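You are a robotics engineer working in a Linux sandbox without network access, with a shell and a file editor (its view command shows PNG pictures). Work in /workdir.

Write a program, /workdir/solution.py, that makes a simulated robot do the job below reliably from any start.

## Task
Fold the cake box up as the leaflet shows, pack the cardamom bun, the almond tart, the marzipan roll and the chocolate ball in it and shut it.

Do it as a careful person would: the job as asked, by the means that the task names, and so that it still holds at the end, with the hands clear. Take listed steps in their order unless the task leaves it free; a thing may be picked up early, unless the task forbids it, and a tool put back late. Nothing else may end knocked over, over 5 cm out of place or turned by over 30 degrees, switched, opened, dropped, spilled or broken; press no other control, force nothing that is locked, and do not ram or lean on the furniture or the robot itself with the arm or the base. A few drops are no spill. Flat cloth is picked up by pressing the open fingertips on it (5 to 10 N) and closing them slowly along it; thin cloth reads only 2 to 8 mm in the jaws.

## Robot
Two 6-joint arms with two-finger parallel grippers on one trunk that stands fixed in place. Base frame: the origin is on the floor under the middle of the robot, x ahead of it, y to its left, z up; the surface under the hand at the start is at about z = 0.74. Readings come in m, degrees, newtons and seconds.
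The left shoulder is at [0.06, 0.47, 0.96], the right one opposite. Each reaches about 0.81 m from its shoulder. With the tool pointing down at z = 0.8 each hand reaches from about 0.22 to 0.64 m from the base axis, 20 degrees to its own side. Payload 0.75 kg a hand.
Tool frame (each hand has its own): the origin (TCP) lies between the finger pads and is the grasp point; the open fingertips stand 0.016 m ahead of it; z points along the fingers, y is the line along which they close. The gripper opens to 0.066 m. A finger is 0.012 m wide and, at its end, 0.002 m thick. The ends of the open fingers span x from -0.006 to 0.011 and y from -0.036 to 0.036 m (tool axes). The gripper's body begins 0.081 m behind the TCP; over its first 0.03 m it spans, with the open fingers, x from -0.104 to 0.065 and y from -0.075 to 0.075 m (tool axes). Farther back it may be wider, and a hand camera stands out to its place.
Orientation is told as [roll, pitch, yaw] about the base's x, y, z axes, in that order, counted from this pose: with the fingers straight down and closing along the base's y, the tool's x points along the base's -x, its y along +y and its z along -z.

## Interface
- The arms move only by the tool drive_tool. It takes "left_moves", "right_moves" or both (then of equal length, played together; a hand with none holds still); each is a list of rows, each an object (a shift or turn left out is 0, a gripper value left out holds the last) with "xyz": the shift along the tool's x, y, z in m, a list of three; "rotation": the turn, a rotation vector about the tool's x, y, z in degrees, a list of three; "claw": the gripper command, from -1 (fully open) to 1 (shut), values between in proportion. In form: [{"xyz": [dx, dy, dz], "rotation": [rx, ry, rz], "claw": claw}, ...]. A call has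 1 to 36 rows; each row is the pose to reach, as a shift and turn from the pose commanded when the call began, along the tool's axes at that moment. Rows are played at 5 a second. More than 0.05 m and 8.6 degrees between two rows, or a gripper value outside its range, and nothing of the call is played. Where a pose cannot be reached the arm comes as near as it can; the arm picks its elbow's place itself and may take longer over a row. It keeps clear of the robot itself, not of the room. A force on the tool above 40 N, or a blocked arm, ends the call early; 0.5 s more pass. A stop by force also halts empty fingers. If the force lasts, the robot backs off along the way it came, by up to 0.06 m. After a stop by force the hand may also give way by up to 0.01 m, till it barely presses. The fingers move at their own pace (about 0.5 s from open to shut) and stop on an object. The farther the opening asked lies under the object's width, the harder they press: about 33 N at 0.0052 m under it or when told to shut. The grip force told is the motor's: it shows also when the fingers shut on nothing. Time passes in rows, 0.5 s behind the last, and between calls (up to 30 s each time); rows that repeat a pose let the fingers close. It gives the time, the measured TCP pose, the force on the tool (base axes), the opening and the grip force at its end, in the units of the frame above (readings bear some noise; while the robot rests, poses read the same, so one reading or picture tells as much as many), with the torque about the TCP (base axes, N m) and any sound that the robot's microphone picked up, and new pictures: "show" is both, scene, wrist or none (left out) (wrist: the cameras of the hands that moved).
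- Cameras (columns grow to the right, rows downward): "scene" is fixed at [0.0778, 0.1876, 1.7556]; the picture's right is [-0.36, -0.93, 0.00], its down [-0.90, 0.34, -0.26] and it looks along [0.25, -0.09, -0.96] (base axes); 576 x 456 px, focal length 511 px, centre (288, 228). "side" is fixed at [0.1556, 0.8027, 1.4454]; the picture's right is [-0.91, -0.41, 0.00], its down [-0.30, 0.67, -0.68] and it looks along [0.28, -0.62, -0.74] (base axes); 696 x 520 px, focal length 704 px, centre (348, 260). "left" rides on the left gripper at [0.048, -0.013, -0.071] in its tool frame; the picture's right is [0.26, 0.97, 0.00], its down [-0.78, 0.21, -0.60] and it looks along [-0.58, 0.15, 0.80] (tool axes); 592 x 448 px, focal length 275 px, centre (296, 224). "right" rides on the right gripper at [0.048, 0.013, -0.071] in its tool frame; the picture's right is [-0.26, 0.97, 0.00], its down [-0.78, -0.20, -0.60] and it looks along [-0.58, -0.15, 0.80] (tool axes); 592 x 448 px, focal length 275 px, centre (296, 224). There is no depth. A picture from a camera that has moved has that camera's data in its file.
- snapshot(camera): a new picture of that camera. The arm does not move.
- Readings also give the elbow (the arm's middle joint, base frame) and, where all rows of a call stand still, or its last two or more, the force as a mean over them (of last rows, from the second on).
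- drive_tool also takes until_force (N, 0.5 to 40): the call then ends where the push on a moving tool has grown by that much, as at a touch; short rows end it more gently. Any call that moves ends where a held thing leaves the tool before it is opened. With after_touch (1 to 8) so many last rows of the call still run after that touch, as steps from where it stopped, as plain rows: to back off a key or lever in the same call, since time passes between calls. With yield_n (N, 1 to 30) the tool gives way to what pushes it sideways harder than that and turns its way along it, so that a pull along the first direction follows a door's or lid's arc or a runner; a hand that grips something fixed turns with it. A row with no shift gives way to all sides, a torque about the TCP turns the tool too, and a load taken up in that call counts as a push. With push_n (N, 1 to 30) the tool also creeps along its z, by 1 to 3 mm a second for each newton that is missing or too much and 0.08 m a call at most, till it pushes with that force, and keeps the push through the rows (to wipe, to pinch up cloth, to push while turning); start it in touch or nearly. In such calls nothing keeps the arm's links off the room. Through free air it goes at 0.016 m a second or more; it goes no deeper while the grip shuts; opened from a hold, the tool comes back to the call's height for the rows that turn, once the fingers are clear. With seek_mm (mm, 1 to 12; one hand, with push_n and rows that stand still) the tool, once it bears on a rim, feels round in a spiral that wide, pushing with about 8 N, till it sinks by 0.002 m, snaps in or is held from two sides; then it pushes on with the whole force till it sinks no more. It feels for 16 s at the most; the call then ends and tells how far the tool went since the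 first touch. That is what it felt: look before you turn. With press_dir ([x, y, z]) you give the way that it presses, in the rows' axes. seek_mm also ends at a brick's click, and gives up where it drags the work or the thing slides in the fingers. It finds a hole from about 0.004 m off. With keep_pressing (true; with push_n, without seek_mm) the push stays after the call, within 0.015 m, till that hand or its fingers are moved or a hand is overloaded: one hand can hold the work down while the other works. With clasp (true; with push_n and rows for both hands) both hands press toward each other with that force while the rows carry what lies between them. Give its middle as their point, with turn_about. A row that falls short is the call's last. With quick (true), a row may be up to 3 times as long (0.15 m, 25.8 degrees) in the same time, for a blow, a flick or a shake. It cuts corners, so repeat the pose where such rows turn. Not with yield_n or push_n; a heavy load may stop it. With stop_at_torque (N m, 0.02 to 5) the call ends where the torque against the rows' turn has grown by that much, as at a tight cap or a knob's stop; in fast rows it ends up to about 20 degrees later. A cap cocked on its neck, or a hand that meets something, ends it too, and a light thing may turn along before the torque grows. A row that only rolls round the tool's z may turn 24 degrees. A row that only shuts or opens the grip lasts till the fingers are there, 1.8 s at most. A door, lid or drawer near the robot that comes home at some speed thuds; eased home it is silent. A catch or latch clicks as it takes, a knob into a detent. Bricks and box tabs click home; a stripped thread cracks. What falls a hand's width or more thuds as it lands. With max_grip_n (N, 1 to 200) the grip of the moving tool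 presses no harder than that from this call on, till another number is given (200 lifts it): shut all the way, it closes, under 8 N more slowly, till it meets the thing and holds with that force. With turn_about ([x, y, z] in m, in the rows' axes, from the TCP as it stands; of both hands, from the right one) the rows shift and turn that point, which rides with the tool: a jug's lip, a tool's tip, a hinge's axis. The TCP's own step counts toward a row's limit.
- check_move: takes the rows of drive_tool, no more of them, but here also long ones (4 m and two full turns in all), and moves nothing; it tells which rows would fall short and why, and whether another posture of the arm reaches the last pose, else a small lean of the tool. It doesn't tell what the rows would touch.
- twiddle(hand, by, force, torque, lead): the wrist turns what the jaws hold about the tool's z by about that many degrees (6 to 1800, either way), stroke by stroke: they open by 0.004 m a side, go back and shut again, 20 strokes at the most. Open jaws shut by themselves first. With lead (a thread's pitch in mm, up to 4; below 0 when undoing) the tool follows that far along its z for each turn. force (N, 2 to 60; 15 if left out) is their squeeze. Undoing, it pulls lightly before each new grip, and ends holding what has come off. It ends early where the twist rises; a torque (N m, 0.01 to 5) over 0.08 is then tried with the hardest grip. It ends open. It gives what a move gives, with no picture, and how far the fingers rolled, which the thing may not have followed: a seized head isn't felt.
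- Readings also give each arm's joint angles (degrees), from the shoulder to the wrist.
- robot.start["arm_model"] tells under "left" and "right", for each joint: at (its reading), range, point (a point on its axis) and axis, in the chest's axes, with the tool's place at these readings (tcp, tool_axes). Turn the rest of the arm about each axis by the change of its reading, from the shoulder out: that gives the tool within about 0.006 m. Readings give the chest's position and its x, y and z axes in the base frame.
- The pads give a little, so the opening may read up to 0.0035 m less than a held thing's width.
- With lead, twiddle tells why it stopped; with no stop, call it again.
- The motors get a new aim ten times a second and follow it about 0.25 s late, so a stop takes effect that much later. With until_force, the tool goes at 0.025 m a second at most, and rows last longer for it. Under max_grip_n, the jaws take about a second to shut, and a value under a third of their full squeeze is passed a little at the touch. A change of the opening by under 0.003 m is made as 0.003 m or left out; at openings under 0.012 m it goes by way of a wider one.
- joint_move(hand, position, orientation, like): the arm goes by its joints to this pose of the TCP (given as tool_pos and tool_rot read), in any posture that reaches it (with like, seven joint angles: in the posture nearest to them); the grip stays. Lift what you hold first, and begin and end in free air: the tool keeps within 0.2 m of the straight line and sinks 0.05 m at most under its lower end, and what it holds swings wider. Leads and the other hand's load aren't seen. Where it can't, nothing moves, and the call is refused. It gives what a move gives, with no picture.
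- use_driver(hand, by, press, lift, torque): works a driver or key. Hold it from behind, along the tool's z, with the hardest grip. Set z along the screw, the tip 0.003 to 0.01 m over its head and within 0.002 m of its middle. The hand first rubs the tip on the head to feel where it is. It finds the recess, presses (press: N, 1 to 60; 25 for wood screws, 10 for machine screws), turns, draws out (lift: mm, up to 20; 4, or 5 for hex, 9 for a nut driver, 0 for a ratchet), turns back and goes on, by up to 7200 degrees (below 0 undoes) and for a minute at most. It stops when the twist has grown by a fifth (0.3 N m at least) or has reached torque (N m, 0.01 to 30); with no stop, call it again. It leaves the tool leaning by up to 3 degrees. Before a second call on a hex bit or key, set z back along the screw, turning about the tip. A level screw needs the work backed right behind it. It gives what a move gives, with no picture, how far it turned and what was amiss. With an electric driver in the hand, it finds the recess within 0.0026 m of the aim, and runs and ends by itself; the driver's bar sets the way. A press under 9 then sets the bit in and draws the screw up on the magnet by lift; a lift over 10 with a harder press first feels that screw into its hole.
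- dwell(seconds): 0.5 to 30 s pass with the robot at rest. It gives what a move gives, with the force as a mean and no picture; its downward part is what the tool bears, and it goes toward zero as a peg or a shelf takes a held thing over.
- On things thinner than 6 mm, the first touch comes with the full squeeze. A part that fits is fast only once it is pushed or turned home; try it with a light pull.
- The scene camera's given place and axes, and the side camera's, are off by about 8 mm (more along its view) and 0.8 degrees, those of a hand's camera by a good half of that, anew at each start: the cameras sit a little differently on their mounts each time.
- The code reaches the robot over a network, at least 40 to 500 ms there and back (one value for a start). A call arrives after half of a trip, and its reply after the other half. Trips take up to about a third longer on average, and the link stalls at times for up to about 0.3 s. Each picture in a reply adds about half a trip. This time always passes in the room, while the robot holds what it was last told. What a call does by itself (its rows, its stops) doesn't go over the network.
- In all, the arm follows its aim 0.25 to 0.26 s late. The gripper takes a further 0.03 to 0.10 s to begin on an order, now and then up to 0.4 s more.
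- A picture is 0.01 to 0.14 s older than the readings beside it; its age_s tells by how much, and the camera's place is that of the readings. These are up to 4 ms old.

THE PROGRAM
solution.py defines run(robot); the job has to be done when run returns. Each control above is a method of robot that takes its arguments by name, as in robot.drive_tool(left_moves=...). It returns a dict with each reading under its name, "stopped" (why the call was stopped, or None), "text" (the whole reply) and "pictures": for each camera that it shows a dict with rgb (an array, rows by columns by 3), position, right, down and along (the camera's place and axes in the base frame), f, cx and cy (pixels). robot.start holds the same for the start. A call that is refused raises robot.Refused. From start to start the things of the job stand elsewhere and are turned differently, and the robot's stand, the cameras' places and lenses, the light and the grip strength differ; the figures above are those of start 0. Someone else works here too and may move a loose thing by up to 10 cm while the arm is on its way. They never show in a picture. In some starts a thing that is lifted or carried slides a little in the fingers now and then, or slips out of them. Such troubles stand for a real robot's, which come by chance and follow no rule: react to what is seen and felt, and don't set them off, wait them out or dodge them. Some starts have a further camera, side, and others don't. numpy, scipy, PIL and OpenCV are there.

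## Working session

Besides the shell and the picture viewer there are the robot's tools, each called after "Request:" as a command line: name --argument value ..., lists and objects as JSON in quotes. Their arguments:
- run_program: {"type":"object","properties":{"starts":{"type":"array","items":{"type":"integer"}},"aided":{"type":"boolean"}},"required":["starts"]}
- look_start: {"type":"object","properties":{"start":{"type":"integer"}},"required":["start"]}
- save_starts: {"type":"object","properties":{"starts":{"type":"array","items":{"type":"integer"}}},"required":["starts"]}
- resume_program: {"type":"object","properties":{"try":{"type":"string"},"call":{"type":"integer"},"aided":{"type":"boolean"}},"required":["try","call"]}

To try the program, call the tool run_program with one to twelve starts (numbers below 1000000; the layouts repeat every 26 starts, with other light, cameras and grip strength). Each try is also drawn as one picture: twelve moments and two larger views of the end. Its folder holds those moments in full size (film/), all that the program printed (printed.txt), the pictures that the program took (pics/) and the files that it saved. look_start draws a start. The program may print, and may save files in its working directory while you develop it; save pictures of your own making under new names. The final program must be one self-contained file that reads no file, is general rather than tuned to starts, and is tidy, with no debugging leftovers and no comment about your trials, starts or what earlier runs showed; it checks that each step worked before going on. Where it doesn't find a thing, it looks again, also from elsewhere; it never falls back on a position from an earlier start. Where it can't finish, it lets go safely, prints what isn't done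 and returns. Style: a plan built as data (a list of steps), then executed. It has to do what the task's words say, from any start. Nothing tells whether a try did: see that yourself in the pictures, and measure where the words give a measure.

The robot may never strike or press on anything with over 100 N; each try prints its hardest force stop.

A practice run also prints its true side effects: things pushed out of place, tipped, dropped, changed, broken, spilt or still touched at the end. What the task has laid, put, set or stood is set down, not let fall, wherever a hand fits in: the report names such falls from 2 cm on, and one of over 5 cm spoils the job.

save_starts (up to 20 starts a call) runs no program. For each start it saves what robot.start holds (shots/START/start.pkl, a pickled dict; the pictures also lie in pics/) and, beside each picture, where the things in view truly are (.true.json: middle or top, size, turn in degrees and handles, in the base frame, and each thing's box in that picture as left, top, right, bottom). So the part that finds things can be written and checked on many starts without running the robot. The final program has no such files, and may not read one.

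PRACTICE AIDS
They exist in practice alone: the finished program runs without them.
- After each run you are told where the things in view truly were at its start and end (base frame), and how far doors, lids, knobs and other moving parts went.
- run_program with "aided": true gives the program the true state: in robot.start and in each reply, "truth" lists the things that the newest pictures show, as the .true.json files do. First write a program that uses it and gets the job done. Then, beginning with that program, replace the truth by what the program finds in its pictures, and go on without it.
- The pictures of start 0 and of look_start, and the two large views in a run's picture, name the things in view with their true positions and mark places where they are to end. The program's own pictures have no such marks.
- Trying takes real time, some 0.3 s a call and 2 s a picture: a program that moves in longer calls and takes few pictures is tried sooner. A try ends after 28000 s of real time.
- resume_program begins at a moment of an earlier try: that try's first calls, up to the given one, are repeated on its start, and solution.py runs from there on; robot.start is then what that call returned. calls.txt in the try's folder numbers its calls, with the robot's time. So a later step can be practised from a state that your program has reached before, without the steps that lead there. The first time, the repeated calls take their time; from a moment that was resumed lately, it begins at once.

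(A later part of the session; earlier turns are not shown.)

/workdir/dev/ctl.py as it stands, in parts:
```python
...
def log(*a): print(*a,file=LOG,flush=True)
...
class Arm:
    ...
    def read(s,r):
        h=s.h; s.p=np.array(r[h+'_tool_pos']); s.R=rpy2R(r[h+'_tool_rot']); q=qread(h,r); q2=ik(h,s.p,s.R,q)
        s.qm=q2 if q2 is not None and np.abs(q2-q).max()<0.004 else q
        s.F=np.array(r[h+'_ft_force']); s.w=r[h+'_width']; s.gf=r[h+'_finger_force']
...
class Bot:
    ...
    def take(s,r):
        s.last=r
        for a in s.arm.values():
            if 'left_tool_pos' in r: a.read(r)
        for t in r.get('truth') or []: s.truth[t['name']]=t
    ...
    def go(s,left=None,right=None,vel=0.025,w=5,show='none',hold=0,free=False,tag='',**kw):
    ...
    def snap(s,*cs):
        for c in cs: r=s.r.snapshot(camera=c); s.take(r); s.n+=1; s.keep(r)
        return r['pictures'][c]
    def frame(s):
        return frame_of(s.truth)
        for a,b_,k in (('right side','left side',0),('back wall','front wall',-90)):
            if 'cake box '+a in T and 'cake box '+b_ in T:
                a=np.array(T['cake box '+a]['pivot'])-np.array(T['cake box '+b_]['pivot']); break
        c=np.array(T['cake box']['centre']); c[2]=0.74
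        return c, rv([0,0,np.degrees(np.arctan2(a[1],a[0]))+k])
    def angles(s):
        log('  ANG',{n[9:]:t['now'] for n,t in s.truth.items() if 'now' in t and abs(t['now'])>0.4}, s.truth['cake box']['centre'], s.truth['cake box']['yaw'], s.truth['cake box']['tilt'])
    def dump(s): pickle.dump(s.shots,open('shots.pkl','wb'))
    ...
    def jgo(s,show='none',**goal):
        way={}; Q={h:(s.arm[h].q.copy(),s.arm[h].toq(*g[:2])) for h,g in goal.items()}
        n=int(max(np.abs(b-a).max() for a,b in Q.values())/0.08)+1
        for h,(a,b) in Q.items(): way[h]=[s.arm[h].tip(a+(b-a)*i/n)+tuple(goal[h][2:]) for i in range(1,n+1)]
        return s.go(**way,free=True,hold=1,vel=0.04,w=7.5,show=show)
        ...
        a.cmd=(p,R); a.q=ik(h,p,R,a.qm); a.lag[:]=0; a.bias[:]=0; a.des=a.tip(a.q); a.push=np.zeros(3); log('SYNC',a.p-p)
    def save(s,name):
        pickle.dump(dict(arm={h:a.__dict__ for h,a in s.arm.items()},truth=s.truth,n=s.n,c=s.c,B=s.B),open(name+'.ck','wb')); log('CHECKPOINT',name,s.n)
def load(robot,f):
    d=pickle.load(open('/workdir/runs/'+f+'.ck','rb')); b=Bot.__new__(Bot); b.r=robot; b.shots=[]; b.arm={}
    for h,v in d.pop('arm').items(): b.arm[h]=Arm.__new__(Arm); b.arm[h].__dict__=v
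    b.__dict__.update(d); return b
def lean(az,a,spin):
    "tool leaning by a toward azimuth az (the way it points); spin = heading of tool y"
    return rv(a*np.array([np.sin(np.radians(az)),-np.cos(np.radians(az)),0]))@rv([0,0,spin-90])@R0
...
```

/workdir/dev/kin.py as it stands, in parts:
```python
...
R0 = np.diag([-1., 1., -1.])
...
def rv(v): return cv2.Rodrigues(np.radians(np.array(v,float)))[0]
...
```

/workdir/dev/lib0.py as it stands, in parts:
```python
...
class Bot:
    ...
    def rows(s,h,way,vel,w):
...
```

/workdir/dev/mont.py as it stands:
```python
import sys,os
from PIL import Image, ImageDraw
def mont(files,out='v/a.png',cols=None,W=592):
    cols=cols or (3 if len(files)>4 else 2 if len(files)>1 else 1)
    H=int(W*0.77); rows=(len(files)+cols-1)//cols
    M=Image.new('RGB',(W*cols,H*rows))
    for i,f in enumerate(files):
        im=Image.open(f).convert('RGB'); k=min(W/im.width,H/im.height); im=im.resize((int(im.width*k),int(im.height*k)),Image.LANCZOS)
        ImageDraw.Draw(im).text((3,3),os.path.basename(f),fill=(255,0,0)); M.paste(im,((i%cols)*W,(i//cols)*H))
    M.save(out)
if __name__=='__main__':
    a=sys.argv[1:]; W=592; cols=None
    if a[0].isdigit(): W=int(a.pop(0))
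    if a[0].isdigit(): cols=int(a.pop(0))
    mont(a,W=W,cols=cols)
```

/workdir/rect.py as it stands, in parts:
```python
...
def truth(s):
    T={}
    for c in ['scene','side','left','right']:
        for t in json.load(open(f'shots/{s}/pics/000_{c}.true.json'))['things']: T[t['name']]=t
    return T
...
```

```bash
cd /workdir; cut -c1-160 $(ls -d runs/* | tail -1)/log.txt | grep -v '^\S*  l'
```

```text
SYNC [ 0.0058  0.0068 -0.0309]
  ANG {'right side': 66.2, 'left front ear': 1.1, 'back wall': -7.9, 'left side': 1.1, 'right back ear': 0.7, 'lid': -3.5, 'right lid wing': -1.5} [0.281, 0.11,
   TEXT ['stopped in row 7 (left hand): the force on the tool passed its limit at 46 N (the readings are from after the stop); the commanded pose is now the mea
STOP stopped in row 7 (left hand): the force on the tool passed its limit at 46 N (the readings are from after the stop); the commanded pose is now the measured
90 drag l 241.6 [-51.3 -39.6   2.9] e [0. 0. 0.] [0. 0. 0.] F [-2.  1. 10.] w 0.0651 0.1
  ANG {'right side': 38.9, 'left side': 0.8, 'right back ear': 0.6, 'right lid wing': 0.9} [0.349, 0.108, 0.742] 55.0 0
CHECKPOINT dragged 92
  ANG {'right side': 38.9, 'left side': 0.8, 'right back ear': 0.6, 'right lid wing': 0.9} [0.349, 0.108, 0.742] 55.0 0
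95 grip l 256.1 [90.3  0.4 33.8] e [-1.1  0.4  1.3] [ 0. -0.  1.] F [ 0. -4. -1.] w 0.004 11.9
  ANG {'right side': 39.9, 'left side': 0.8, 'right back ear': 0.6, 'right lid wing': 0.9} [0.328, 0.074, 0.742] 53.0 0
   TEXT ['stopped in row 4 (left hand): the held thing left the tool; the commanded pose is now the measured one']
STOP stopped in row 4 (left hand): the held thing left the tool; the commanded pose is now the measured one
96 a110 l 258.1 [83.6  1.  29. ] e [0. 0. 0.] [0. 0. 0.] F [-0.  3. -0.] w 0.0 21.5
  ANG {'right side': 32.2, 'left side': 0.8, 'right back ear': 0.6, 'right lid wing': 0.9} [0.323, 0.069, 0.742] 53.0 0
97 a130 l 260.6 [74.2  1.3 22.8] e [ 2.1  1.3 -1.7] [ 0.  -0.5  0.3] F [ 7. 14.  3.] w 0.0 21.6
  ANG {'right side': 30.1, 'left side': 0.8, 'right back ear': 0.6, 'right lid wing': 0.9} [0.323, 0.069, 0.742] 53.0 0
98 a145 l 262.6 [69.6  0.1 17.6] e [ 2.7  0.1 -1.1] [ 0.1 -0.7  0.2] F [ 9. 13.  7.] w 0.0 21.9
  ANG {'right side': 28.1, 'left side': 0.8, 'right back ear': 0.6, 'right lid wing': 0.9} [0.323, 0.069, 0.741] 53.0 0
  ANG {'right side': 30.2, 'left side': 0.8, 'right back ear': 0.6, 'right lid wing': 0.9} [0.326, 0.071, 0.742] 53.0 0
CHECKPOINT over 102
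```

```bash
cd /workdir; head -8 runs/015_start19/log.txt | cut -c1-220; tail -22 runs/015_start19/calls.txt | head -8; python3 dev/mont.py 400 4 $(ls runs/015_start19/pics/*.png | tail -8)
```

```text
SYNC [ 0.0058  0.0068 -0.0309]
85  l 233.9 [ 82.4  56.  122.9] e [  1.5   4.2 -37.1] [1.6 1.3 0. ] F [-1.  1. -9.] w 0.0099 5.8
  ANG {'right side': 66.2, 'left front ear': 1.1, 'back wall': -7.9, 'left side': 1.1, 'right back ear': 0.7, 'lid': -3.5, 'right lid wing': -1.5} [0.281, 0.11, 0.801] 71.0 22
87  l 236.2 [23.2 -1.4 48.6] e [  3.2  -1.4 -24.4] [ 1.1 -0.7  0.1] F [ 8. 10.  4.] w 0.0658 0.1
88  l 237.7 [20.4 -2.1  3.2] e [ 0.4 -2.1 -9.8] [ 0.5 -0.4 -0.3] F [ 3.  2. 18.] w 0.0651 0.0
89  l 239.5 [19.  -3.7  2.7] e [-1.  -3.7 -0.3] [ 0.   0.1 -0.6] F [ 2. -0. 39.] w 0.0645 0.0
   TEXT ['stopped in row 7 (left hand): the force on the tool passed its limit at 46 N (the readings are from after the stop); the commanded pose is now the measured one']
STOP stopped in row 7 (left hand): the force on the tool passed its limit at 46 N (the readings are from after the stop); the commanded pose is now the measured one
82 228.1 s dwell
83 228.4 s snapshot
84 230.0 s joint_move
85 233.9 s drive_tool
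86 234.2 s snapshot
87 236.2 s drive_tool
88 237.7 s drive_tool
89 239.5 s drive_tool
```

View /workdir/v/a.png

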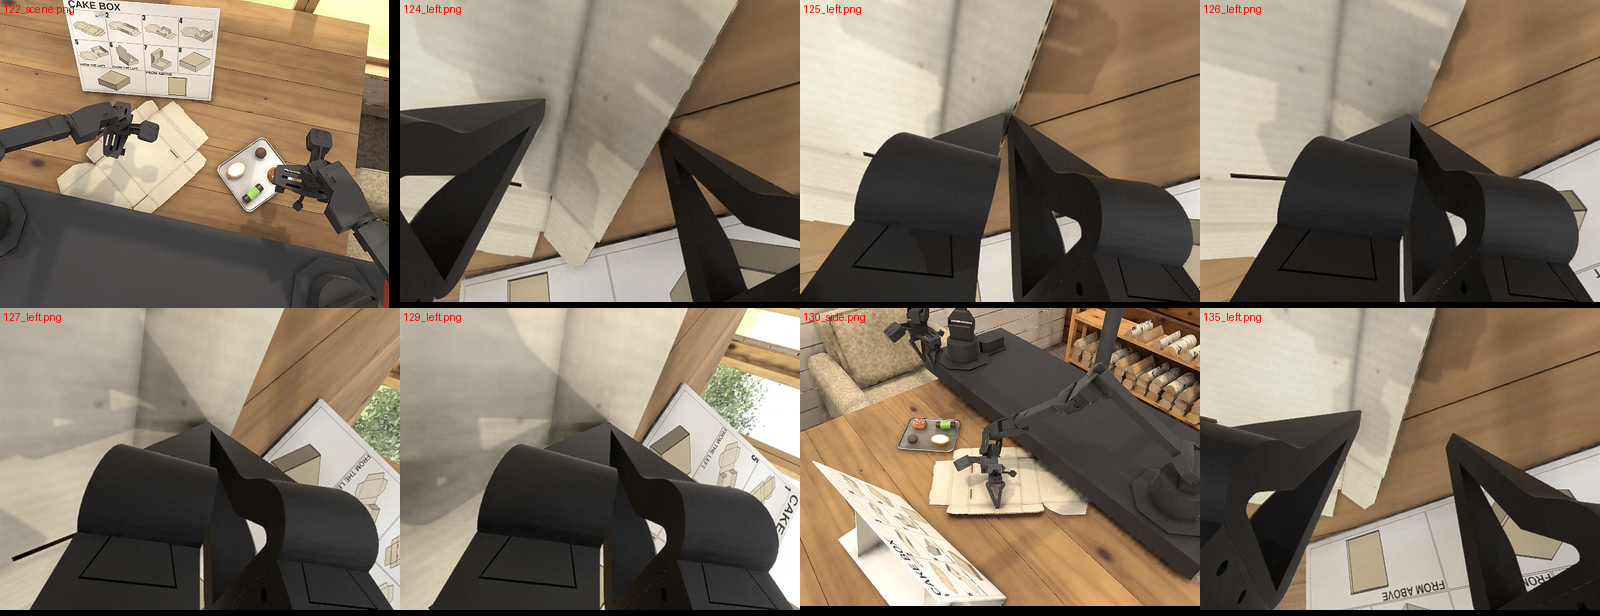

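```bash
cd /workdir
python3 - <<'E'
s=open('dev/ctl.py').read()
s=s.replace("    def save(s,name):","""    def dwell(s,t): s.take(s.r.dwell(seconds=t)); s.n+=1
    def ang(s,n): return s.truth['cake box '+n]['now']
    def refit(s,*cs):
        if cs: s.snap(*cs)
        s.c,s.B=s.frame(); s.angles()
    def save(s,name):""")
s=s.replace("if 'now' in t and abs(t['now'])>0.4}","if 'now' in t and abs(t['now'])>1.4}")
s=s.replace("{n[9:]:t['now']","{''.join(w[0] for w in n[9:].split()):t['now']")
open('dev/ctl.py','w').write(s)
E
cat > dev/prim.py <<'E'
def cs(a): return np.cos(np.radians(a)),np.sin(np.radians(a))
class Flap:
    def __init__(s,b,name,x,y,az,L,spin):
        s.b=b; s.name=name; s.H=np.array([x,y,1.5]); s.az=az; s.u=np.r_[cs(az),0]; s.L=L; s.spin=spin; s.sg=1 if cs(az-spin)[0]>0 else -1
    def at(s,d,z): return s.b.W(*(s.H+s.u*d+[0,0,z-1.5]))
    def on(s,a,r): c,n=cs(a); return s.at(r*c,1.5+r*n)
    def O(s,a): return s.b.B@lean(s.az,a,s.spin)
    def F(s,d,z): return s.b.B@(s.u*d+[0,0,z])
def drag(b,goal,yaw,N=10,h='left',pt=(20,0),spin=0):
    W=b.W; R=b.B@lean(0,0,spin); p=W(*pt,3); F=[0,0,-N]
    b.jgo(**{h:(p+[0,0,.07],R,0.066)}); b.go(**{h:[(p+[0,0,.01],R)]},free=True,hold=1)
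    b.go(**{h:[(p,R),(p,R,None,F)]},vel=.004,hold=1)
    b.c=np.array([*goal,0.74]); b.B=rv([0,0,yaw]); R=b.B@lean(0,0,spin); p=W(*pt,3)
    b.go(**{h:[(p,R,None,F)]},vel=.012,w=3,hold=2,tag='drag')
    b.go(**{h:[(p,R),(p+[0,0,.08],R)]},hold=1); b.refit('scene')
def pinch(b,f,g=7,top=45,N=14,pull=2.5,d=-4):
    a0=b.ang(f.name); R=f.O(-3.0 if a0<4 else 0); p=f.at(d,3); F=f.F(0,-N); F2=f.F(-pull,-N); o=-f.sg*.033
    b.jgo(left=(p+[0,0,.06]-R[:,1]*o,R,0.066))
    b.go(left=[(p+[0,0,.01],R,None,None,o)],free=True,hold=1)
    b.go(left=[(p,R,None,None,o),(p,R,None,F,o)],vel=.004,hold=1)
    w=(f.L*cs(a0)[0]-d)/1000; o2=-f.sg*w/2
    b.go(left=[(p,R,0.0,F2,o+(o2-o)*i/4) for i in range(1,5)],hold=3+int((.066-w)/.004),max_grip_n=g,tag='pinch')
    b.go(left=[(f.at(d-4,3),f.O(top),None,F2,o2)],w=5,hold=1,show='wrist',tag='lean'); b.angles()
    p=f.at(d-4,3); R=f.O(top)
    b.go(left=[(p,R,0.066,F,o)],hold=1)
    b.go(left=[(p,R,None,None,o),(p+[0,0,.04],f.O(top-15),None,None,o),(p+[0,0,.06],f.O(0),None,None,o)],show='wrist'); b.refit()
def grip(b,f,depth=20,g=12):
    "close the jaws on the raised flap's faces"
    a0=b.ang(f.name); c,n=cs(a0); depth=min(depth,f.L*n-2); h=1.5+f.L*n-depth; R=f.O(0)
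    w0=depth*c/n+3; mid=f.L*c+1.5-w0/2
    b.jgo(left=(f.at(mid,h+50),R,0.066)); b.go(left=[(f.at(mid,h),R)],free=True,hold=1)
    way=[(f.at(mid,h),R,(w0+2)/1000)]*3
    for w in np.arange(w0-3,-1,-3.2):
        a=np.degrees(np.arctan2(depth,max(w-3,0))); c,n=cs(a); way.append((f.at(f.L*c+1.5-max(w,3)/2,1.5+f.L*n-depth),R,max(w,0)/1000))
    way.append((way[-1][0],R,0.0))
    b.go(left=way,max_grip_n=g,hold=4,show='wrist',tag='grip'); b.angles()
    return f.L-depth
def overfold(b,f,r,top=145,wait=5):
    b.go(left=[(f.on(a,r),f.O(a-90)) for a in np.linspace(90,top,12)[1:]],hold=1,show='wrist',tag='over'); b.angles()
    if wait: b.dwell(wait)
    b.go(left=[(f.on(a,r),f.O(a-90)) for a in np.linspace(top,90,10)[1:]]+[(f.on(90,r),f.O(0),0.04)],hold=2)
    b.go(left=[(f.on(90,90),f.O(0))],show='wrist'); b.refit()
def fold(b,f,**kw):
    for k in range(5):
        pinch(b,f)
        if b.ang(f.name)>22: break
    b.save(f.name.replace(' ','')+'_lifted')
    overfold(b,f,grip(b,f),**kw); b.save(f.name.replace(' ','')+'_folded')
def RS(b): return Flap(b,'right side',91.4,0,0,53.5,0)
def LS(b): return Flap(b,'left side',-91.4,0,180,53.5,0)
E
cat > mk.sh <<'E'
cat dev/kin.py dev/vis0.py dev/cal0.py dev/ctl.py dev/prim.py dev/$1.py > solution.py
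E
cat > lg.sh <<'E'
cut -c1-${2:-170} $(ls -d /workdir/runs/* | tail -1)/log.txt | grep -v '^\S*  [lr] ' | tail -${1:-60}
E
chmod +x lg.sh
cat > dev/e11.py <<'E'
def run(robot):
    b=load(robot,'007_start19/cal')
    b.jgo(right=(np.array([0.30,-0.30,0.95]),R0))
    drag(b,(0.36,0.17),0); b.save('dragged')
    fold(b,RS(b))
E
./mk.sh e11
```

```text
(no output)
```

Request:
resume_program --try "007_start19" --call 15 --aided true

```text
start 19: the program ran to its end; ended at 169 s after 49 calls; force stops 0; side effects: none; picture: runs/016_start19/film.png
truly, at the start (base frame, m): cake box middle [0.314, 0.13, 0.741], turned -5.0 degrees; cardamom bun middle [0.374, -0.297, 0.757], turned 47.0 degrees; cake box inside top [0.314, 0.132, 0.743], turned -5.0 degrees; almond tart middle [0.364, -0.173, 0.757], turned 131.0 degrees; marzipan roll middle [0.304, -0.236, 0.756], turned 142.0 degrees; chocolate ball middle [0.433, -0.238, 0.759], turned 47.0 degrees; cake box front wall middle [0.305, 0.027, 0.741], turned to -0.0 degrees (shut 90.0, open 0.0); cake box wall top middle [0.303, -0.002, 0.741], turned to -0.0 degrees (shut 90.0, open 0.0); cake box right front ear middle [0.423, 0.018, 0.741], turned to -0.0 degrees (shut 90.0, open 0.0); cake box right side middle [0.432, 0.12, 0.741], turned to -0.0 degrees (shut 90.0, open 0.0); cake box inner wall middle [0.3, -0.032, 0.741], turned to -0.0 degrees (shut 90.0, open 0.0); cake box left front ear middle [0.188, 0.038, 0.741], turned to -0.0 degrees (shut 90.0, open 0.0); cake box back wall middle [0.323, 0.233, 0.741], turned to -0.0 degrees (shut 90.0, open 0.0); cake box left side middle [0.196, 0.14, 0.741], turned to -0.0 degrees (shut 90.0, open 0.0); cake box right back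 ear middle [0.44, 0.223, 0.741], turned to 0.0 degrees (shut 90.0, open 0.0); cake tray middle [0.367, -0.235, 0.745], turned 47.0 degrees
truly, at the end (base frame, m): cake box middle [0.278, 0.144, 0.742], turned 4.0 degrees; cardamom bun middle [0.374, -0.297, 0.757], turned 47.0 degrees; cake box inside top [0.278, 0.146, 0.743], turned 4.0 degrees; almond tart middle [0.364, -0.173, 0.757], turned 131.0 degrees; marzipan roll middle [0.304, -0.236, 0.756], turned 142.0 degrees; chocolate ball middle [0.433, -0.238, 0.759], turned 47.0 degrees; cake box right side middle [0.383, 0.152, 0.764], turned to 58.0 degrees (shut 90.0, open 0.0); cake box right front ear middle [0.391, 0.049, 0.764], turned to -0.3 degrees (shut 90.0, open 0.0); cake box right back ear middle [0.376, 0.254, 0.764], turned to 1.1 degrees (shut 90.0, open 0.0); cake box front wall middle [0.285, 0.041, 0.742], turned to 0.0 degrees (shut 90.0, open 0.0); cake box back wall middle [0.271, 0.247, 0.741], turned to -0.0 degrees (shut 90.0, open 0.0); cake box wall top middle [0.287, 0.012, 0.742], turned to -0.0 degrees (shut 90.0, open 0.0); cake box inner wall middle [0.29, -0.018, 0.742], turned to 0.0 degrees (shut 90.0, open 0.0); cake box right lid wing middle [0.371, 0.356, 0.742], turned to 0.2 degrees (shut 90.0, open 0.0); cake box left side middle [0.16, 0.136, 0.742], turned to 0.4 degrees (shut 90.0, open 0.0); cake tray middle [0.367, -0.235, 0.745], turned 47.0 degrees
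truly, parts that move: cake box front wall turns from 90 (shut) to 0 (open) degrees: -0 at the start, -0 to 0.1 on the way, 0 at the end; cake box wall top turns from 90 (shut) to 0 (open) degrees: -0 at the start, -0 to -0 on the way, -0 at the end; cake box right front ear turns from 90 (shut) to 0 (open) degrees: -0 at the start, -0.3 to -0 on the way, -0.3 at the end; cake box right side turns from 90 (shut) to 0 (open) degrees: -0 at the start, -0 to 101.5 on the way, 58 at the end; cake box inner wall turns from 90 (shut) to 0 (open) degrees: -0 at the start, -0 to -0 on the way, 0 at the end; cake box left front ear turns from 90 (shut) to 0 (open) degrees: -0 at the start, -0 to 0.7 on the way, 0.7 at the end; cake box back wall turns from 90 (shut) to 0 (open) degrees: -0 at the start, -0 to -0 on the way, -0 at the end; cake box left side turns from 90 (shut) to 0 (open) degrees: -0 at the start, -0 to 0.4 on the way, 0.4 at the end
```

```bash
cd /workdir; ./lg.sh
```

```text
20 drag l 68.0 [12.5 -7.7  2.7] e [-7.5 -7.7 -0.3] [ 0.1  0.3 -1.6] F [-11.   1.  12.] w 0.0653 0.0
  ANG {} [0.354, 0.162, 0.742] 0.0 0
CHECKPOINT dragged 22
26 pinch l 78.4 [86.4 -3.4  2.2] e [-4.5 -3.4 -0.6] [-0.  -0.  -0.2] F [17. -8.  7.] w 0.0505 5.0
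27 lean l 81.4 [78.2 -5.3  3.4] e [-18.5  -4.8 -13.7] [-2.3  3.4  2.3] F [ 1. -2. 16.] w 0.0187 0.1
  ANG {} [0.339, 0.159, 0.742] 1.0 0
  ANG {} [0.34, 0.159, 0.742] 1.0 0
33 pinch l 93.1 [85.3 -2.4  2.5] e [-5.2 -2.5 -0.3] [ 0.2 -0.  -0.4] F [14. -5.  6.] w 0.0512 4.2
34 lean l 97.2 [80.6 -2.3  3.8] e [-23.2  -2.3 -19.5] [-1.8  4.   2. ] F [ 1. -3.  8.] w 0.0 8.0
  ANG {'rs': 4.4} [0.33, 0.155, 0.741] 3.0 0
  ANG {'rs': 4.5} [0.328, 0.153, 0.742] 4.0 0
40 pinch l 108.6 [82.4 -2.4  2.6] e [-5.  -2.5 -0.7] [ 0.1  0.5 -0.2] F [13. -5.  5.] w 0.0574 8.6
41 lean l 112.3 [81.2 -0.3  4.1] e [-22.4  -0.3 -19.2] [-1.5  4.1  2.7] F [ 1. -4.  6.] w 0.0 0.0
  ANG {'rs': 6.3} [0.316, 0.149, 0.741] 6.0 0
  ANG {'rs': 5.9} [0.322, 0.16, 0.742] -1.0 0
47 pinch l 123.5 [81.  -3.9  2.6] e [-7.8 -4.  -0.8] [ 0.1  0.7 -0.3] F [11. -7.  5.] w 0.0544 7.3
48 lean l 126.3 [74.4 -4.7  4. ] e [-10.7  -3.1  -2.3] [-2.6  2.6  2.7] F [ 4. -0. 21.] w 0.0503 5.0
  ANG {'rs': 48.3} [0.303, 0.152, 0.741] 2.0 0
  ANG {'rs': 20.1} [0.306, 0.152, 0.742] 2.0 0
54 pinch l 137.6 [83.1 -3.2  2.5] e [-7.8 -3.3 -0.8] [ 0.1  0.6 -0.2] F [ 5. -1.  3.] w 0.0473 4.8
55 lean l 140.4 [75.  -4.2  4.1] e [-10.8  -2.9  -2.9] [-2.2  2.8  2.4] F [ 7. -4. 20.] w 0.0454 4.5
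  ANG {'rs': 65.3} [0.289, 0.147, 0.741] 4.0 0
  ANG {'rs': 31.2} [0.29, 0.147, 0.742] 4.0 0
CHECKPOINT rightside_lifted 57
60 grip l 153.3 [92.2 -0.7 36.9] e [ 0.8 -0.7  1.9] [-0.2 -0.2  0.1] F [ 10. -10.  -5.] w 0.0085 11.5
  ANG {'rs': 58.1} [0.267, 0.145, 0.743] 4.0 1
61 over l 156.6 [70.9 -6.4 40.6] e [ 7.  -6.4 19.9] [-1.2 -2.7 -0.2] F [-3.  4. 25.] w 0.0139 12.4
  ANG {'rs': 100.9} [0.274, 0.14, 0.741] 4.0 0
  ANG {'rs': 58.0} [0.278, 0.144, 0.742] 4.0 0
CHECKPOINT rightside_folded 64
```

```bash
cd /workdir; python3 - <<'E'
s=open('dev/prim.py').read()
a=s.index("def pinch("); b=s.index("def RS(")
s=s[:a]+'''def seat(b,f,N,d):
    a0=b.ang(f.name); R=f.O(-3.0); p=f.at(d,3); F=f.F(0,-N); o=-f.sg*.033
    b.jgo(left=(p+[0,0,.06]-R[:,1]*o,R,0.066))
    b.go(left=[(p+[0,0,.01],R,None,None,o)],free=True,hold=1)
    b.go(left=[(p,R,None,None,o),(p,R,None,F,o)],vel=.004,hold=1)
    return a0,p,R,o
def pinch(b,f,g=18,top=48,N=16,pull=1,d=-3):
    a0,p,R,o=seat(b,f,N,d); F=f.F(0,-N); F2=f.F(-pull,-N)
    w=(f.L*cs(a0)[0]-2)/1000; o2=-f.sg*w/2; p=f.at(0,3)
    b.go(left=[(p,R,0.0,F2,o+(o2-o)*i/3) for i in range(1,4)],hold=2,max_grip_n=g,tag='pinch')
    w=b.arm['left'].w
    if w<.02: return True
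    o2=-f.sg*w/2
    b.go(left=[(p,f.O(top),None,F2,o2)],w=6,hold=1,show='wrist',tag='lean'); b.angles()
    R=f.O(top)
    b.go(left=[(p,R,0.066,F,o)],hold=1)
    b.go(left=[(p,R,None,None,o),(p+[0,0,.04],f.O(top-15),None,None,o),(p+[0,0,.06],f.O(0),None,None,o)],show='wrist'); b.refit()
def close(b,f,g=25,N=12):
    a0,p,R,o=seat(b,f,N,-3); F=f.F(0,-N); p=f.at(-1.5,3)
    b.go(left=[(p,R,max(w-.004,0),F,-f.sg*w/2) for w in np.linspace(.06,.003,12)],hold=4,max_grip_n=g,tag='close',show='wrist'); b.angles()
def overfold(b,f,r,top=145,wait=5):
    b.go(left=[(f.on(a,r),f.O(a-90)) for a in np.linspace(90,top,12)],hold=1,show='wrist',tag='over'); b.angles()
    if wait: b.dwell(wait)
    b.go(left=[(f.on(a,r),f.O(a-90)) for a in np.linspace(top,90,10)[1:]]+[(f.on(90,r),f.O(0),0.05)],hold=2)
    b.go(left=[(f.on(90,90),f.O(0))],show='wrist'); b.refit()
def fold(b,f,**kw):
    for k in range(5):
        pinch(b,f)
        if b.ang(f.name)>28: break
    b.save(f.name.replace(' ','')+'_lifted')
    close(b,f); overfold(b,f,3,**kw); b.save(f.name.replace(' ','')+'_folded')
'''+s[b:]
open('dev/prim.py','w').write(s)
E
cat > dev/e11.py <<'E'
def run(robot):
    b=load(robot,'016_start19/dragged')
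    fold(b,RS(b))
E
./mk.sh e11
```

```text
(no output)
```

Request:
resume_program --try "016_start19" --call 22 --aided true

```text
start 19: the program ran to its end; ended at 158 s after 40 calls; force stops 0; side effects: none; picture: runs/017_start19/film.png
truly, at the start (base frame, m): cake box middle [0.314, 0.13, 0.741], turned -5.0 degrees; cardamom bun middle [0.374, -0.297, 0.757], turned 47.0 degrees; cake box inside top [0.314, 0.132, 0.743], turned -5.0 degrees; almond tart middle [0.364, -0.173, 0.757], turned 131.0 degrees; marzipan roll middle [0.304, -0.236, 0.756], turned 142.0 degrees; chocolate ball middle [0.433, -0.238, 0.759], turned 47.0 degrees; cake box front wall middle [0.305, 0.027, 0.741], turned to -0.0 degrees (shut 90.0, open 0.0); cake box wall top middle [0.303, -0.002, 0.741], turned to -0.0 degrees (shut 90.0, open 0.0); cake box right front ear middle [0.423, 0.018, 0.741], turned to -0.0 degrees (shut 90.0, open 0.0); cake box right side middle [0.432, 0.12, 0.741], turned to -0.0 degrees (shut 90.0, open 0.0); cake box inner wall middle [0.3, -0.032, 0.741], turned to -0.0 degrees (shut 90.0, open 0.0); cake box left front ear middle [0.188, 0.038, 0.741], turned to -0.0 degrees (shut 90.0, open 0.0); cake box back wall middle [0.323, 0.233, 0.741], turned to -0.0 degrees (shut 90.0, open 0.0); cake box left side middle [0.196, 0.14, 0.741], turned to -0.0 degrees (shut 90.0, open 0.0); cake box right back ear middle [0.44, 0.223, 0.741], turned to 0.0 degrees (shut 90.0, open 0.0); cake tray middle [0.367, -0.235, 0.745], turned 47.0 degrees
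truly, at the end (base frame, m): cake box middle [0.227, 0.182, 0.742], turned -9.0 degrees; cardamom bun middle [0.374, -0.297, 0.757], turned 47.0 degrees; cake box inside top [0.228, 0.184, 0.743], turned -9.0 degrees; almond tart middle [0.364, -0.173, 0.757], turned 131.0 degrees; marzipan roll middle [0.304, -0.236, 0.756], turned 142.0 degrees; chocolate ball middle [0.433, -0.238, 0.759], turned 47.0 degrees; cake box right side middle [0.344, 0.164, 0.742], turned to 0.2 degrees (shut 90.0, open 0.0); cake box right front ear middle [0.328, 0.063, 0.742], turned to 0.9 degrees (shut 90.0, open 0.0); cake box right back ear middle [0.359, 0.265, 0.742], turned to 0.4 degrees (shut 90.0, open 0.0); cake box front wall middle [0.212, 0.08, 0.742], turned to 0.0 degrees (shut 90.0, open 0.0); cake box back wall middle [0.243, 0.284, 0.742], turned to 0.0 degrees (shut 90.0, open 0.0); cake box wall top middle [0.207, 0.05, 0.742], turned to -0.0 degrees (shut 90.0, open 0.0); cake box right lid wing middle [0.364, 0.368, 0.742], turned to 0.1 degrees (shut 90.0, open 0.0); cake box inner wall middle [0.203, 0.021, 0.742], turned to 0.0 degrees (shut 90.0, open 0.0); cake tray middle [0.367, -0.235, 0.745], turned 47.0 degrees; cake box leaflet middle [0.643, 0.17, 0.873], turned -82.0 degrees
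truly, parts that move: cake box front wall turns from 90 (shut) to 0 (open) degrees: -0 at the start, -0 to 0.5 on the way, 0 at the end; cake box wall top turns from 90 (shut) to 0 (open) degrees: -0 at the start, -0 to -0 on the way, -0 at the end; cake box right front ear turns from 90 (shut) to 0 (open) degrees: -0 at the start, -0 to 0.9 on the way, 0.9 at the end; cake box right side turns from 90 (shut) to 0 (open) degrees: -0 at the start, -0.1 to 1 on the way, 0.2 at the end; cake box inner wall turns from 90 (shut) to 0 (open) degrees: -0 at the start, -0 to -0 on the way, 0 at the end; cake box left front ear turns from 90 (shut) to 0 (open) degrees: -0 at the start, -0 to -0 on the way, 0 at the end; cake box back wall turns from 90 (shut) to 0 (open) degrees: -0 at the start, -0.1 to -0 on the way, 0 at the end; cake box left side turns from 90 (shut) to 0 (open) degrees: -0 at the start, -0 to -0 on the way, -0 at the end
```

```bash
cd /workdir; ./lg.sh
```

```text
26 pinch l 77.7 [97.4 -0.7  2.8] e [ 0.7 -0.8  0.4] [ 0.4 -0.8 -0.1] F [16. -9. 10.] w 0.0409 13.5
27 lean l 80.5 [91.   2.8  3.3] e [-14.1   2.8 -14.9] [-2.4  3.9  2.8] F [ 9. -4. 12.] w 0.0 17.0
  ANG {} [0.335, 0.166, 0.741] 0.0 0
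  ANG {} [0.332, 0.166, 0.742] -3.0 0
33 pinch l 91.2 [97.9 -0.3  2.3] e [-0.5 -0.4 -0. ] [ 0.2 -0.8 -0.3] F [15. -9.  7.] w 0.0374 6.8
34 lean l 94.0 [91.6  3.9  3.1] e [-12.3   3.9 -13.8] [-1.9  3.9  2.9] F [ 8. -5. 11.] w 0.0 0.0
  ANG {} [0.307, 0.169, 0.741] -1.0 0
  ANG {} [0.305, 0.17, 0.742] -4.0 0
40 pinch l 104.8 [99.5 -0.7  2.8] e [-1.  -0.8  0.4] [ 0.3 -0.6 -0.4] F [-1.  2.  2.] w 0.0334 0.2
41 lean l 107.6 [92.8  2.   3.5] e [ -9.8   2.  -11.9] [-1.9  3.6  2.8] F [ 9. -4. 10.] w 0.0 0.1
  ANG {} [0.283, 0.171, 0.741] -3.0 0
  ANG {} [0.282, 0.173, 0.742] -6.0 0
47 pinch l 118.8 [106.1  -1.5   2.4] e [-1.4 -1.6  0.4] [ 0.2 -0.8 -0.7] F [ 4. -2.  3.] w 0.0193 2.7
51 pinch l 125.4 [96.7 -1.2  2.5] e [-4.6 -1.5  0.1] [ 0.4 -0.1 -0.9] F [ 3. -1.  9.] w 0.0316 2.1
52 lean l 128.2 [91.3  3.   3.3] e [-10.7   3.  -11.4] [-1.5  3.7  2.3] F [ 9. -6. 12.] w 0.0 21.6
  ANG {} [0.262, 0.176, 0.742] -6.0 0
  ANG {} [0.261, 0.177, 0.742] -8.0 0
CHECKPOINT rightside_lifted 54
58 close l 141.0 [92.7  2.6  2.7] e [ 1.3  2.6 -0.2] [ 0.1 -0.6  0.1] F [14. -8.  1.] w 0.0 16.4
  ANG {} [0.227, 0.183, 0.742] -8.0 0
59 over l 144.5 [92.2 -5.3 14.8] e [ 3.2 -5.3 11.5] [-0.6 -1.2 -0.8] F [-2.  2. 21.] w 0.0 16.5
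  ANG {} [0.228, 0.182, 0.741] -9.0 0
  ANG {} [0.227, 0.182, 0.742] -9.0 0
CHECKPOINT rightside_folded 62
```

```bash
cd /workdir; cat > dev/e12.py <<'E'
def run(robot):
    b=load(robot,'016_start19/dragged'); f=RS(b); N=20; g=9; pull=2
    a0,p,R,o=seat(b,f,N,-3); F=f.F(0,-N); F2=f.F(-pull,-N)
    b.go(left=[(p,R,0.0,F,o)],hold=8,max_grip_n=g,tag='pinch',show='wrist')
    p=b.arm['left'].des[0]+R[:,1]*(-.0255); o2=-.0255
    for a in (0,4,8,12,15,18,21,24,27,30,34,38,42):
        p=p-b.B[:,0]*.0005
        b.go(left=[(p,f.O(a),None,F2,o2)],w=2,show='wrist',tag=f'a{a}'); log('   ',b.ang(f.name))
        if b.arm['left'].w<.04: break
    b.angles()
E
./mk.sh e12
```

```text
(no output)
```

Request:
resume_program --try "016_start19" --call 22 --aided true

```text
start 19: the program ran to its end; ended at 90 s after 8 calls; force stops 0; side effects: cake box right side is still touched; picture: runs/018_start19/film.png
truly, at the start (base frame, m): cake box middle [0.314, 0.13, 0.741], turned -5.0 degrees; cardamom bun middle [0.374, -0.297, 0.757], turned 47.0 degrees; cake box inside top [0.314, 0.132, 0.743], turned -5.0 degrees; almond tart middle [0.364, -0.173, 0.757], turned 131.0 degrees; marzipan roll middle [0.304, -0.236, 0.756], turned 142.0 degrees; chocolate ball middle [0.433, -0.238, 0.759], turned 47.0 degrees; cake box front wall middle [0.305, 0.027, 0.741], turned to -0.0 degrees (shut 90.0, open 0.0); cake box wall top middle [0.303, -0.002, 0.741], turned to -0.0 degrees (shut 90.0, open 0.0); cake box right front ear middle [0.423, 0.018, 0.741], turned to -0.0 degrees (shut 90.0, open 0.0); cake box right side middle [0.432, 0.12, 0.741], turned to -0.0 degrees (shut 90.0, open 0.0); cake box inner wall middle [0.3, -0.032, 0.741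], turned to -0.0 degrees (shut 90.0, open 0.0); cake box left front ear middle [0.188, 0.038, 0.741], turned to -0.0 degrees (shut 90.0, open 0.0); cake box back wall middle [0.323, 0.233, 0.741], turned to -0.0 degrees (shut 90.0, open 0.0); cake box left side middle [0.196, 0.14, 0.741], turned to -0.0 degrees (shut 90.0, open 0.0); cake box right back ear middle [0.44, 0.223, 0.741], turned to 0.0 degrees (shut 90.0, open 0.0); cake tray middle [0.367, -0.235, 0.745], turned 47.0 degrees
truly, at the end (base frame, m): cake box middle [0.348, 0.158, 0.741], turned 1.0 degrees; cardamom bun middle [0.374, -0.297, 0.757], turned 47.0 degrees; cake box inside top [0.348, 0.16, 0.743], turned 1.0 degrees; almond tart middle [0.364, -0.173, 0.757], turned 131.0 degrees; marzipan roll middle [0.304, -0.236, 0.756], turned 142.0 degrees; chocolate ball middle [0.433, -0.238, 0.759], turned 47.0 degrees; cake box right side middle [0.466, 0.16, 0.742], turned to 0.0 degrees (shut 90.0, open 0.0); cake box right front ear middle [0.468, 0.057, 0.742], turned to 0.0 degrees (shut 90.0, open 0.0); cake box right back ear middle [0.465, 0.262, 0.742], turned to 0.0 degrees (shut 90.0, open 0.0); cake box front wall middle [0.35, 0.055, 0.742], turned to 0.1 degrees (shut 90.0, open 0.0); cake box back wall middle [0.347, 0.261, 0.742], turned to 0.0 degrees (shut 90.0, open 0.0); cake box wall top middle [0.35, 0.025, 0.742], turned to 0.0 degrees (shut 90.0, open 0.0); cake box leaflet middle [0.643, 0.17, 0.873], turned -82.0 degrees; cake box inner wall middle [0.35, -0.005, 0.742], turned to 0.0 degrees (shut 90.0, open 0.0); cake box right lid wing middle [0.452, 0.364, 0.742], turned to 0.0 degrees (shut 90.0, open 0.0); cake box left side middle [0.23, 0.156, 0.742], turned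 to 0.0 degrees (shut 90.0, open 0.0)
truly, parts that move: cake box front wall turns from 90 (shut) to 0 (open) degrees: -0 at the start, -0 to 0.1 on the way, 0.1 at the end; cake box wall top turns from 90 (shut) to 0 (open) degrees: -0 at the start, -0 to -0 on the way, 0 at the end; cake box right front ear turns from 90 (shut) to 0 (open) degrees: -0 at the start, -0 to -0 on the way, 0 at the end; cake box right side turns from 90 (shut) to 0 (open) degrees: -0 at the start, -0 to 9.9 on the way, 0 at the end; cake box inner wall turns from 90 (shut) to 0 (open) degrees: -0 at the start, -0 to -0 on the way, 0 at the end; cake box left front ear turns from 90 (shut) to 0 (open) degrees: -0 at the start, -0 to -0 on the way, 0 at the end; cake box back wall turns from 90 (shut) to 0 (open) degrees: -0 at the start, -0 to -0 on the way, 0 at the end; cake box left side turns from 90 (shut) to 0 (open) degrees: -0 at the start, -0 to -0 on the way, 0 at the end
```

```bash
cd /workdir; cat $(ls -d runs/* | tail -1)/log.txt | cut -c1-140
```

```text
23  l 72.6 [117.9  -1.7  59.2] e [-3.5 -1.7 -2.1] [ 0.2  0.4 -0.2] F [-15.  10.   0.] w 0.066 0.2
24  l 74.0 [87.4 -1.1 11.9] e [-1.  -1.2 -1.3] [ 0.   0.2 -0.1] F [ 3. -3.  4.] w 0.066 0.0
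25  l 75.8 [89.  -0.3  2. ] e [ 0.6 -0.6 -0.7] [ 0.4 -0.6 -0.6] F [ 8. -9. 29.] w 0.066 0.1
26 pinch l 83.2 [90.7 -0.7  2.3] e [-3.2 -1.4 -0.2] [ 0.5 -0.3 -1.4] F [-13.   5.  29.] w 0.0549 8.0
27 a0 l 84.5 [90.4 -0.8  2.4] e [-3.1 -1.5 -0.2] [ 0.2  0.1 -1.3] F [18. -9. 11.] w 0.0548 6.7
    3.0
28 a4 l 86.3 [88.8 -1.   2.5] e [-4.7 -1.  -0.2] [ 0.   0.5 -0.1] F [16. -6. 12.] w 0.0539 7.5
    6.6
29 a8 l 88.2 [87.  -1.6  2.5] e [-6.5 -1.3 -0.5] [-0.3  1.   0.5] F [16. -7. 12.] w 0.0526 7.5
    9.9
30 a12 l 90.0 [85.3 -2.5  2.5] e [-14.5  -2.1  -2.1] [-0.4  2.3  1. ] F [ 2. -1.  5.] w 0.0387 0.4
    0.0
  ANG {} [0.347, 0.159, 0.741] 1.0 0
```

```bash
cd /workdir; python3 - <<'E'
import cv2,glob,numpy as np
fs=sorted(glob.glob('runs/018_start19/pics/*left.png'))[-5:]
ims=[cv2.resize(cv2.imread(f)[120:240,190:430],None,fx=3,fy=3,interpolation=cv2.INTER_CUBIC) for f in fs]
ims=[(255*(i/255.)**.7).astype('u1') for i in ims]+[0*ims[0]]
cv2.imwrite('v/a.png',np.vstack([np.hstack(ims[i:i+2]) for i in (0,2,4)]))
E
```

```text
(no output)
```

View /workdir/v/a.png

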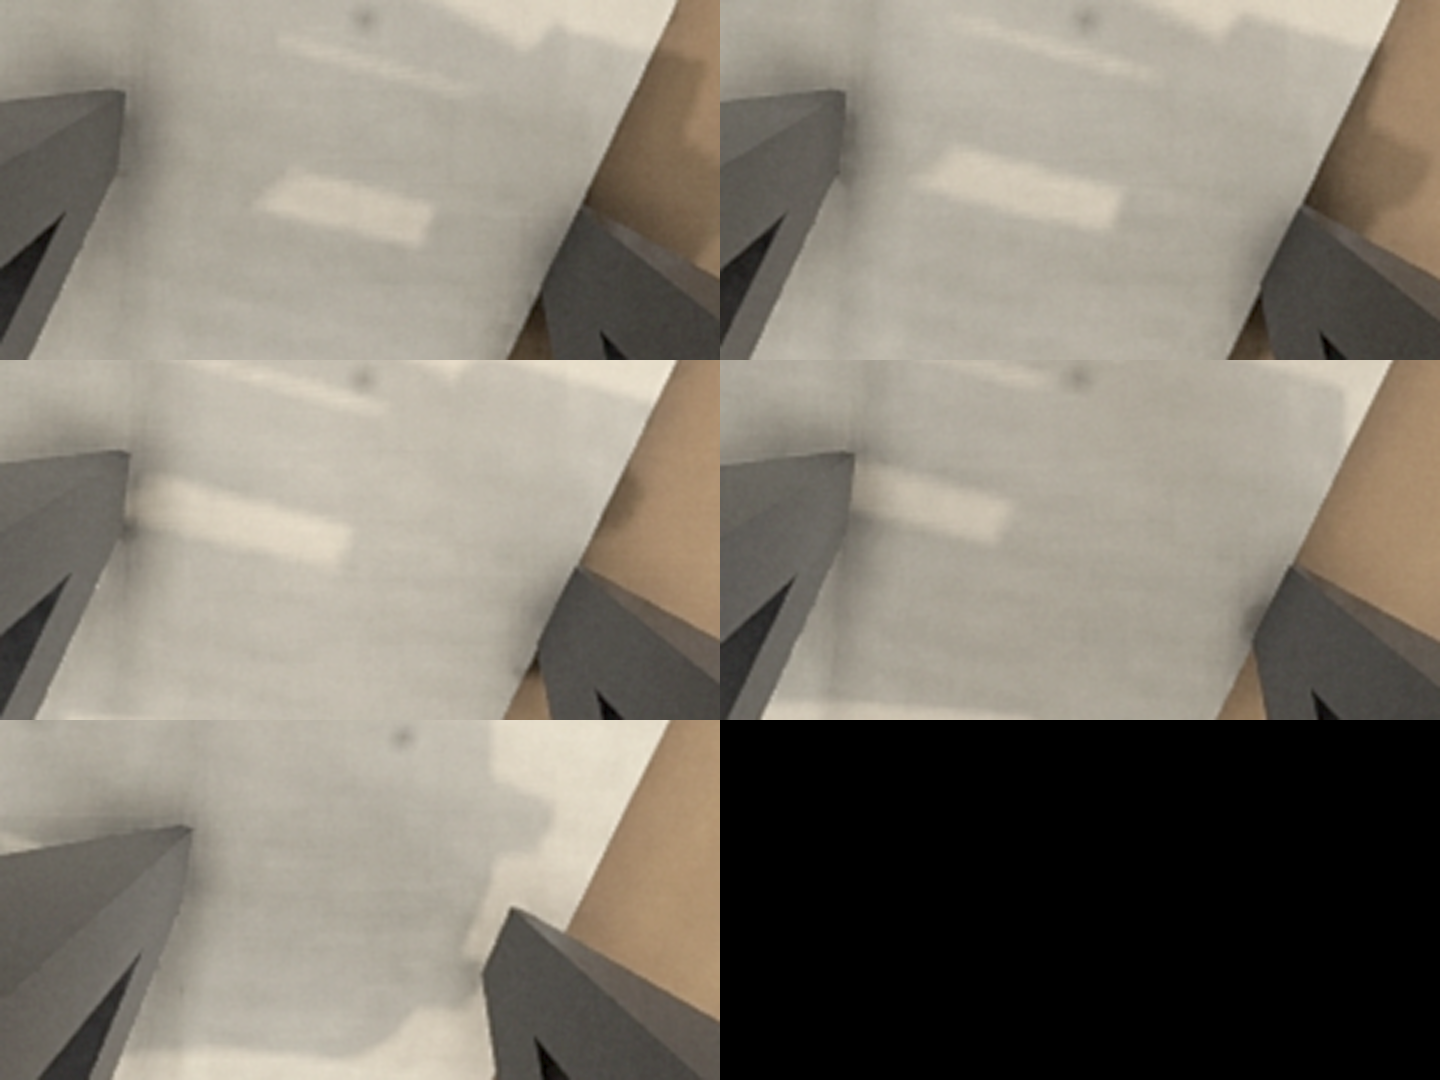

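```bash
cd /workdir
python3 - <<'E'
s=open('dev/prim.py').read()
a=s.index("def seat("); b=s.index("def RS(")
s=s[:a]+'''def seat(b,f,N,d,th=-3.0,w=.066):
    R=f.O(th); p=f.at(d,3); F=f.F(0,-N); o=-f.sg*w/2
    b.jgo(left=(p+[0,0,.07]-R[:,1]*o,R,w))
    b.go(left=[(p+[0,0,.01],R,None,None,o)],free=True,hold=1)
    b.go(left=[(p,R,None,None,o),(p,R,None,F,o)],vel=.004,hold=1)
def stroke(b,f,rows,N,pull,**kw):
    "rows: (d of inner tip, lean, true width mm, asked width mm)"
    F=f.F(-pull,-N); a=b.arm['left']; way=[]
    for d,th,w,g in rows: R=f.O(th); way.append((f.at(d,3),R,None if g is None else g/1000,F,-f.sg*w/2000))
    b.go(left=way,vel=.04,w=8.01,**kw)
def letgo(b,f,d,th,N):
    w=b.arm['left'].w*1000
    stroke(b,f,[(d,th,x,x) for x in np.arange(w+7,66,7)]+[(d,th,66,66)],N*.6,0,max_grip_n=30)
    o=-f.sg*.033; p=f.at(d,3)
    b.go(left=[(p,f.O(th),None,None,o),(p+[0,0,.04],f.O(th-10),None,None,o),(p+[0,0,.075],f.O(0),None,None,o)],show='wrist'); b.refit()
def lift(b,f,N=18,pull=2,G=11,top=45):
    c=cs(b.ang(f.name))[0]; d=f.L*c-63; seat(b,f,N,d)
    stroke(b,f,[(d,-3,65,0)],N,0,hold=5,max_grip_n=4,tag='touch')
    w0=b.arm['left'].w*1000; rows=[]; th=-3; w=w0
    for i in range(20):
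        w=max(w-3.1,f.L*c-2); g=w-1.5 if w>f.L*c-2 else 0
        if i: th=min(top,th+7)
        rows.append((d+w0-w-.5*i,th,w,g))
        if th==top: break
    stroke(b,f,rows,N,pull,max_grip_n=G,hold=1,show='wrist',tag='lean'); b.angles()
    letgo(b,f,rows[-1][0],top,N)
def IW(b): return Flap(b,'inner wall',0,-136.4,-90,51.6,90)
def LF_(b): return Flap(b,'lid flap',0,273,90,45.3,90)
def RW(b): return Flap(b,'right lid wing',86.3,217,0,46.1,0)
def LW(b): return Flap(b,'left lid wing',-86.3,217,180,46.1,0)
'''+s[b:]
open('dev/prim.py','w').write(s)
s=open('dev/ctl.py').read()
s=s.replace("def ang(s,n): return s.truth['cake box '+n]['now']","def ang(s,n): return s.truth.get('cake box '+n,{'now':0})['now']")
open('dev/ctl.py','w').write(s)
E
cat > dev/e13.py <<'E'
def run(robot):
    b=load(robot,'016_start19/dragged')
    for F in (LS,RS,RW,LF_,IW):
        f=F(b); log(f.name)
        try: lift(b,f)
        except ValueError as e: log(e)
    b.save('lifted')
E
./mk.sh e13; grep -n "def frame_of" -A8 dev/vis0.py | head -3
```

```text
61:def frame_of(T):
62-    Y=[];C=[]
63-    K={'right side':(91.4,0),'left side':(-91.4,0),'front wall':(0,-76.5),'back wall':(0,76.6),'wall top':(0,-129.7),'inner wall':(0,-136.4),'right front ear':(118.7,-73.2),'left front ear':(-118.7,-73.2),'right back ear':(118.7,73.2),'left back ear':(-118.7,73.2)}
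```

```bash
cd /workdir; python3 - <<'E'
import pickle
d=pickle.load(open('runs/016_start19/rightside_folded.ck','rb'))
for k in ('cake box','cake box right side','cake box right front ear','cake box right lid wing','cake box inner wall','cake box inside'): print(d['truth'][k])
E
```

```text
{'name': 'cake box', 'centre': [0.278, 0.144, 0.742], 'size': [0.183, 0.153, 0.003], 'yaw': 4.0, 'tilt': 0, 'foot_top_z': [0.74, 0.743]}
{'name': 'cake box right side', 'centre': [0.383, 0.152, 0.764], 'moves': 'turns', 'axis': [0.07, -1.0, 0.0], 'pivot': [0.369, 0.151, 0.742], 'now': 58.0, 'shut_open': [90.0, 0.0]}
{'name': 'cake box right front ear', 'centre': [0.391, 0.049, 0.764], 'handles': [[0.39, 0.027, 0.76]], 'moves': 'turns', 'axis': [-0.53, -0.04, -0.85], 'pivot': [0.389, 0.079, 0.765], 'now': -0.3, 'shut_open': [90.0, 0.0]}
{'name': 'cake box right lid wing', 'centre': [0.371, 0.356, 0.742], 'handles': [[0.387, 0.37, 0.742]], 'moves': 'turns', 'axis': [0.07, -1.0, 0.0], 'pivot': [0.351, 0.351, 0.741], 'now': 0.2, 'shut_open': [90.0, 0.0]}
{'name': 'cake box inner wall', 'centre': [0.29, -0.018, 0.742], 'handles': [[0.291, -0.036, 0.742]], 'moves': 'turns', 'axis': [-1.0, -0.07, 0.0], 'pivot': [0.288, 0.008, 0.742], 'now': 0.0, 'shut_open': [90.0, 0.0]}
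{'name': 'cake box inside', 'top': [0.278, 0.146, 0.743], 'size': [0.156, 0.116], 'yaw': 4.0}
```

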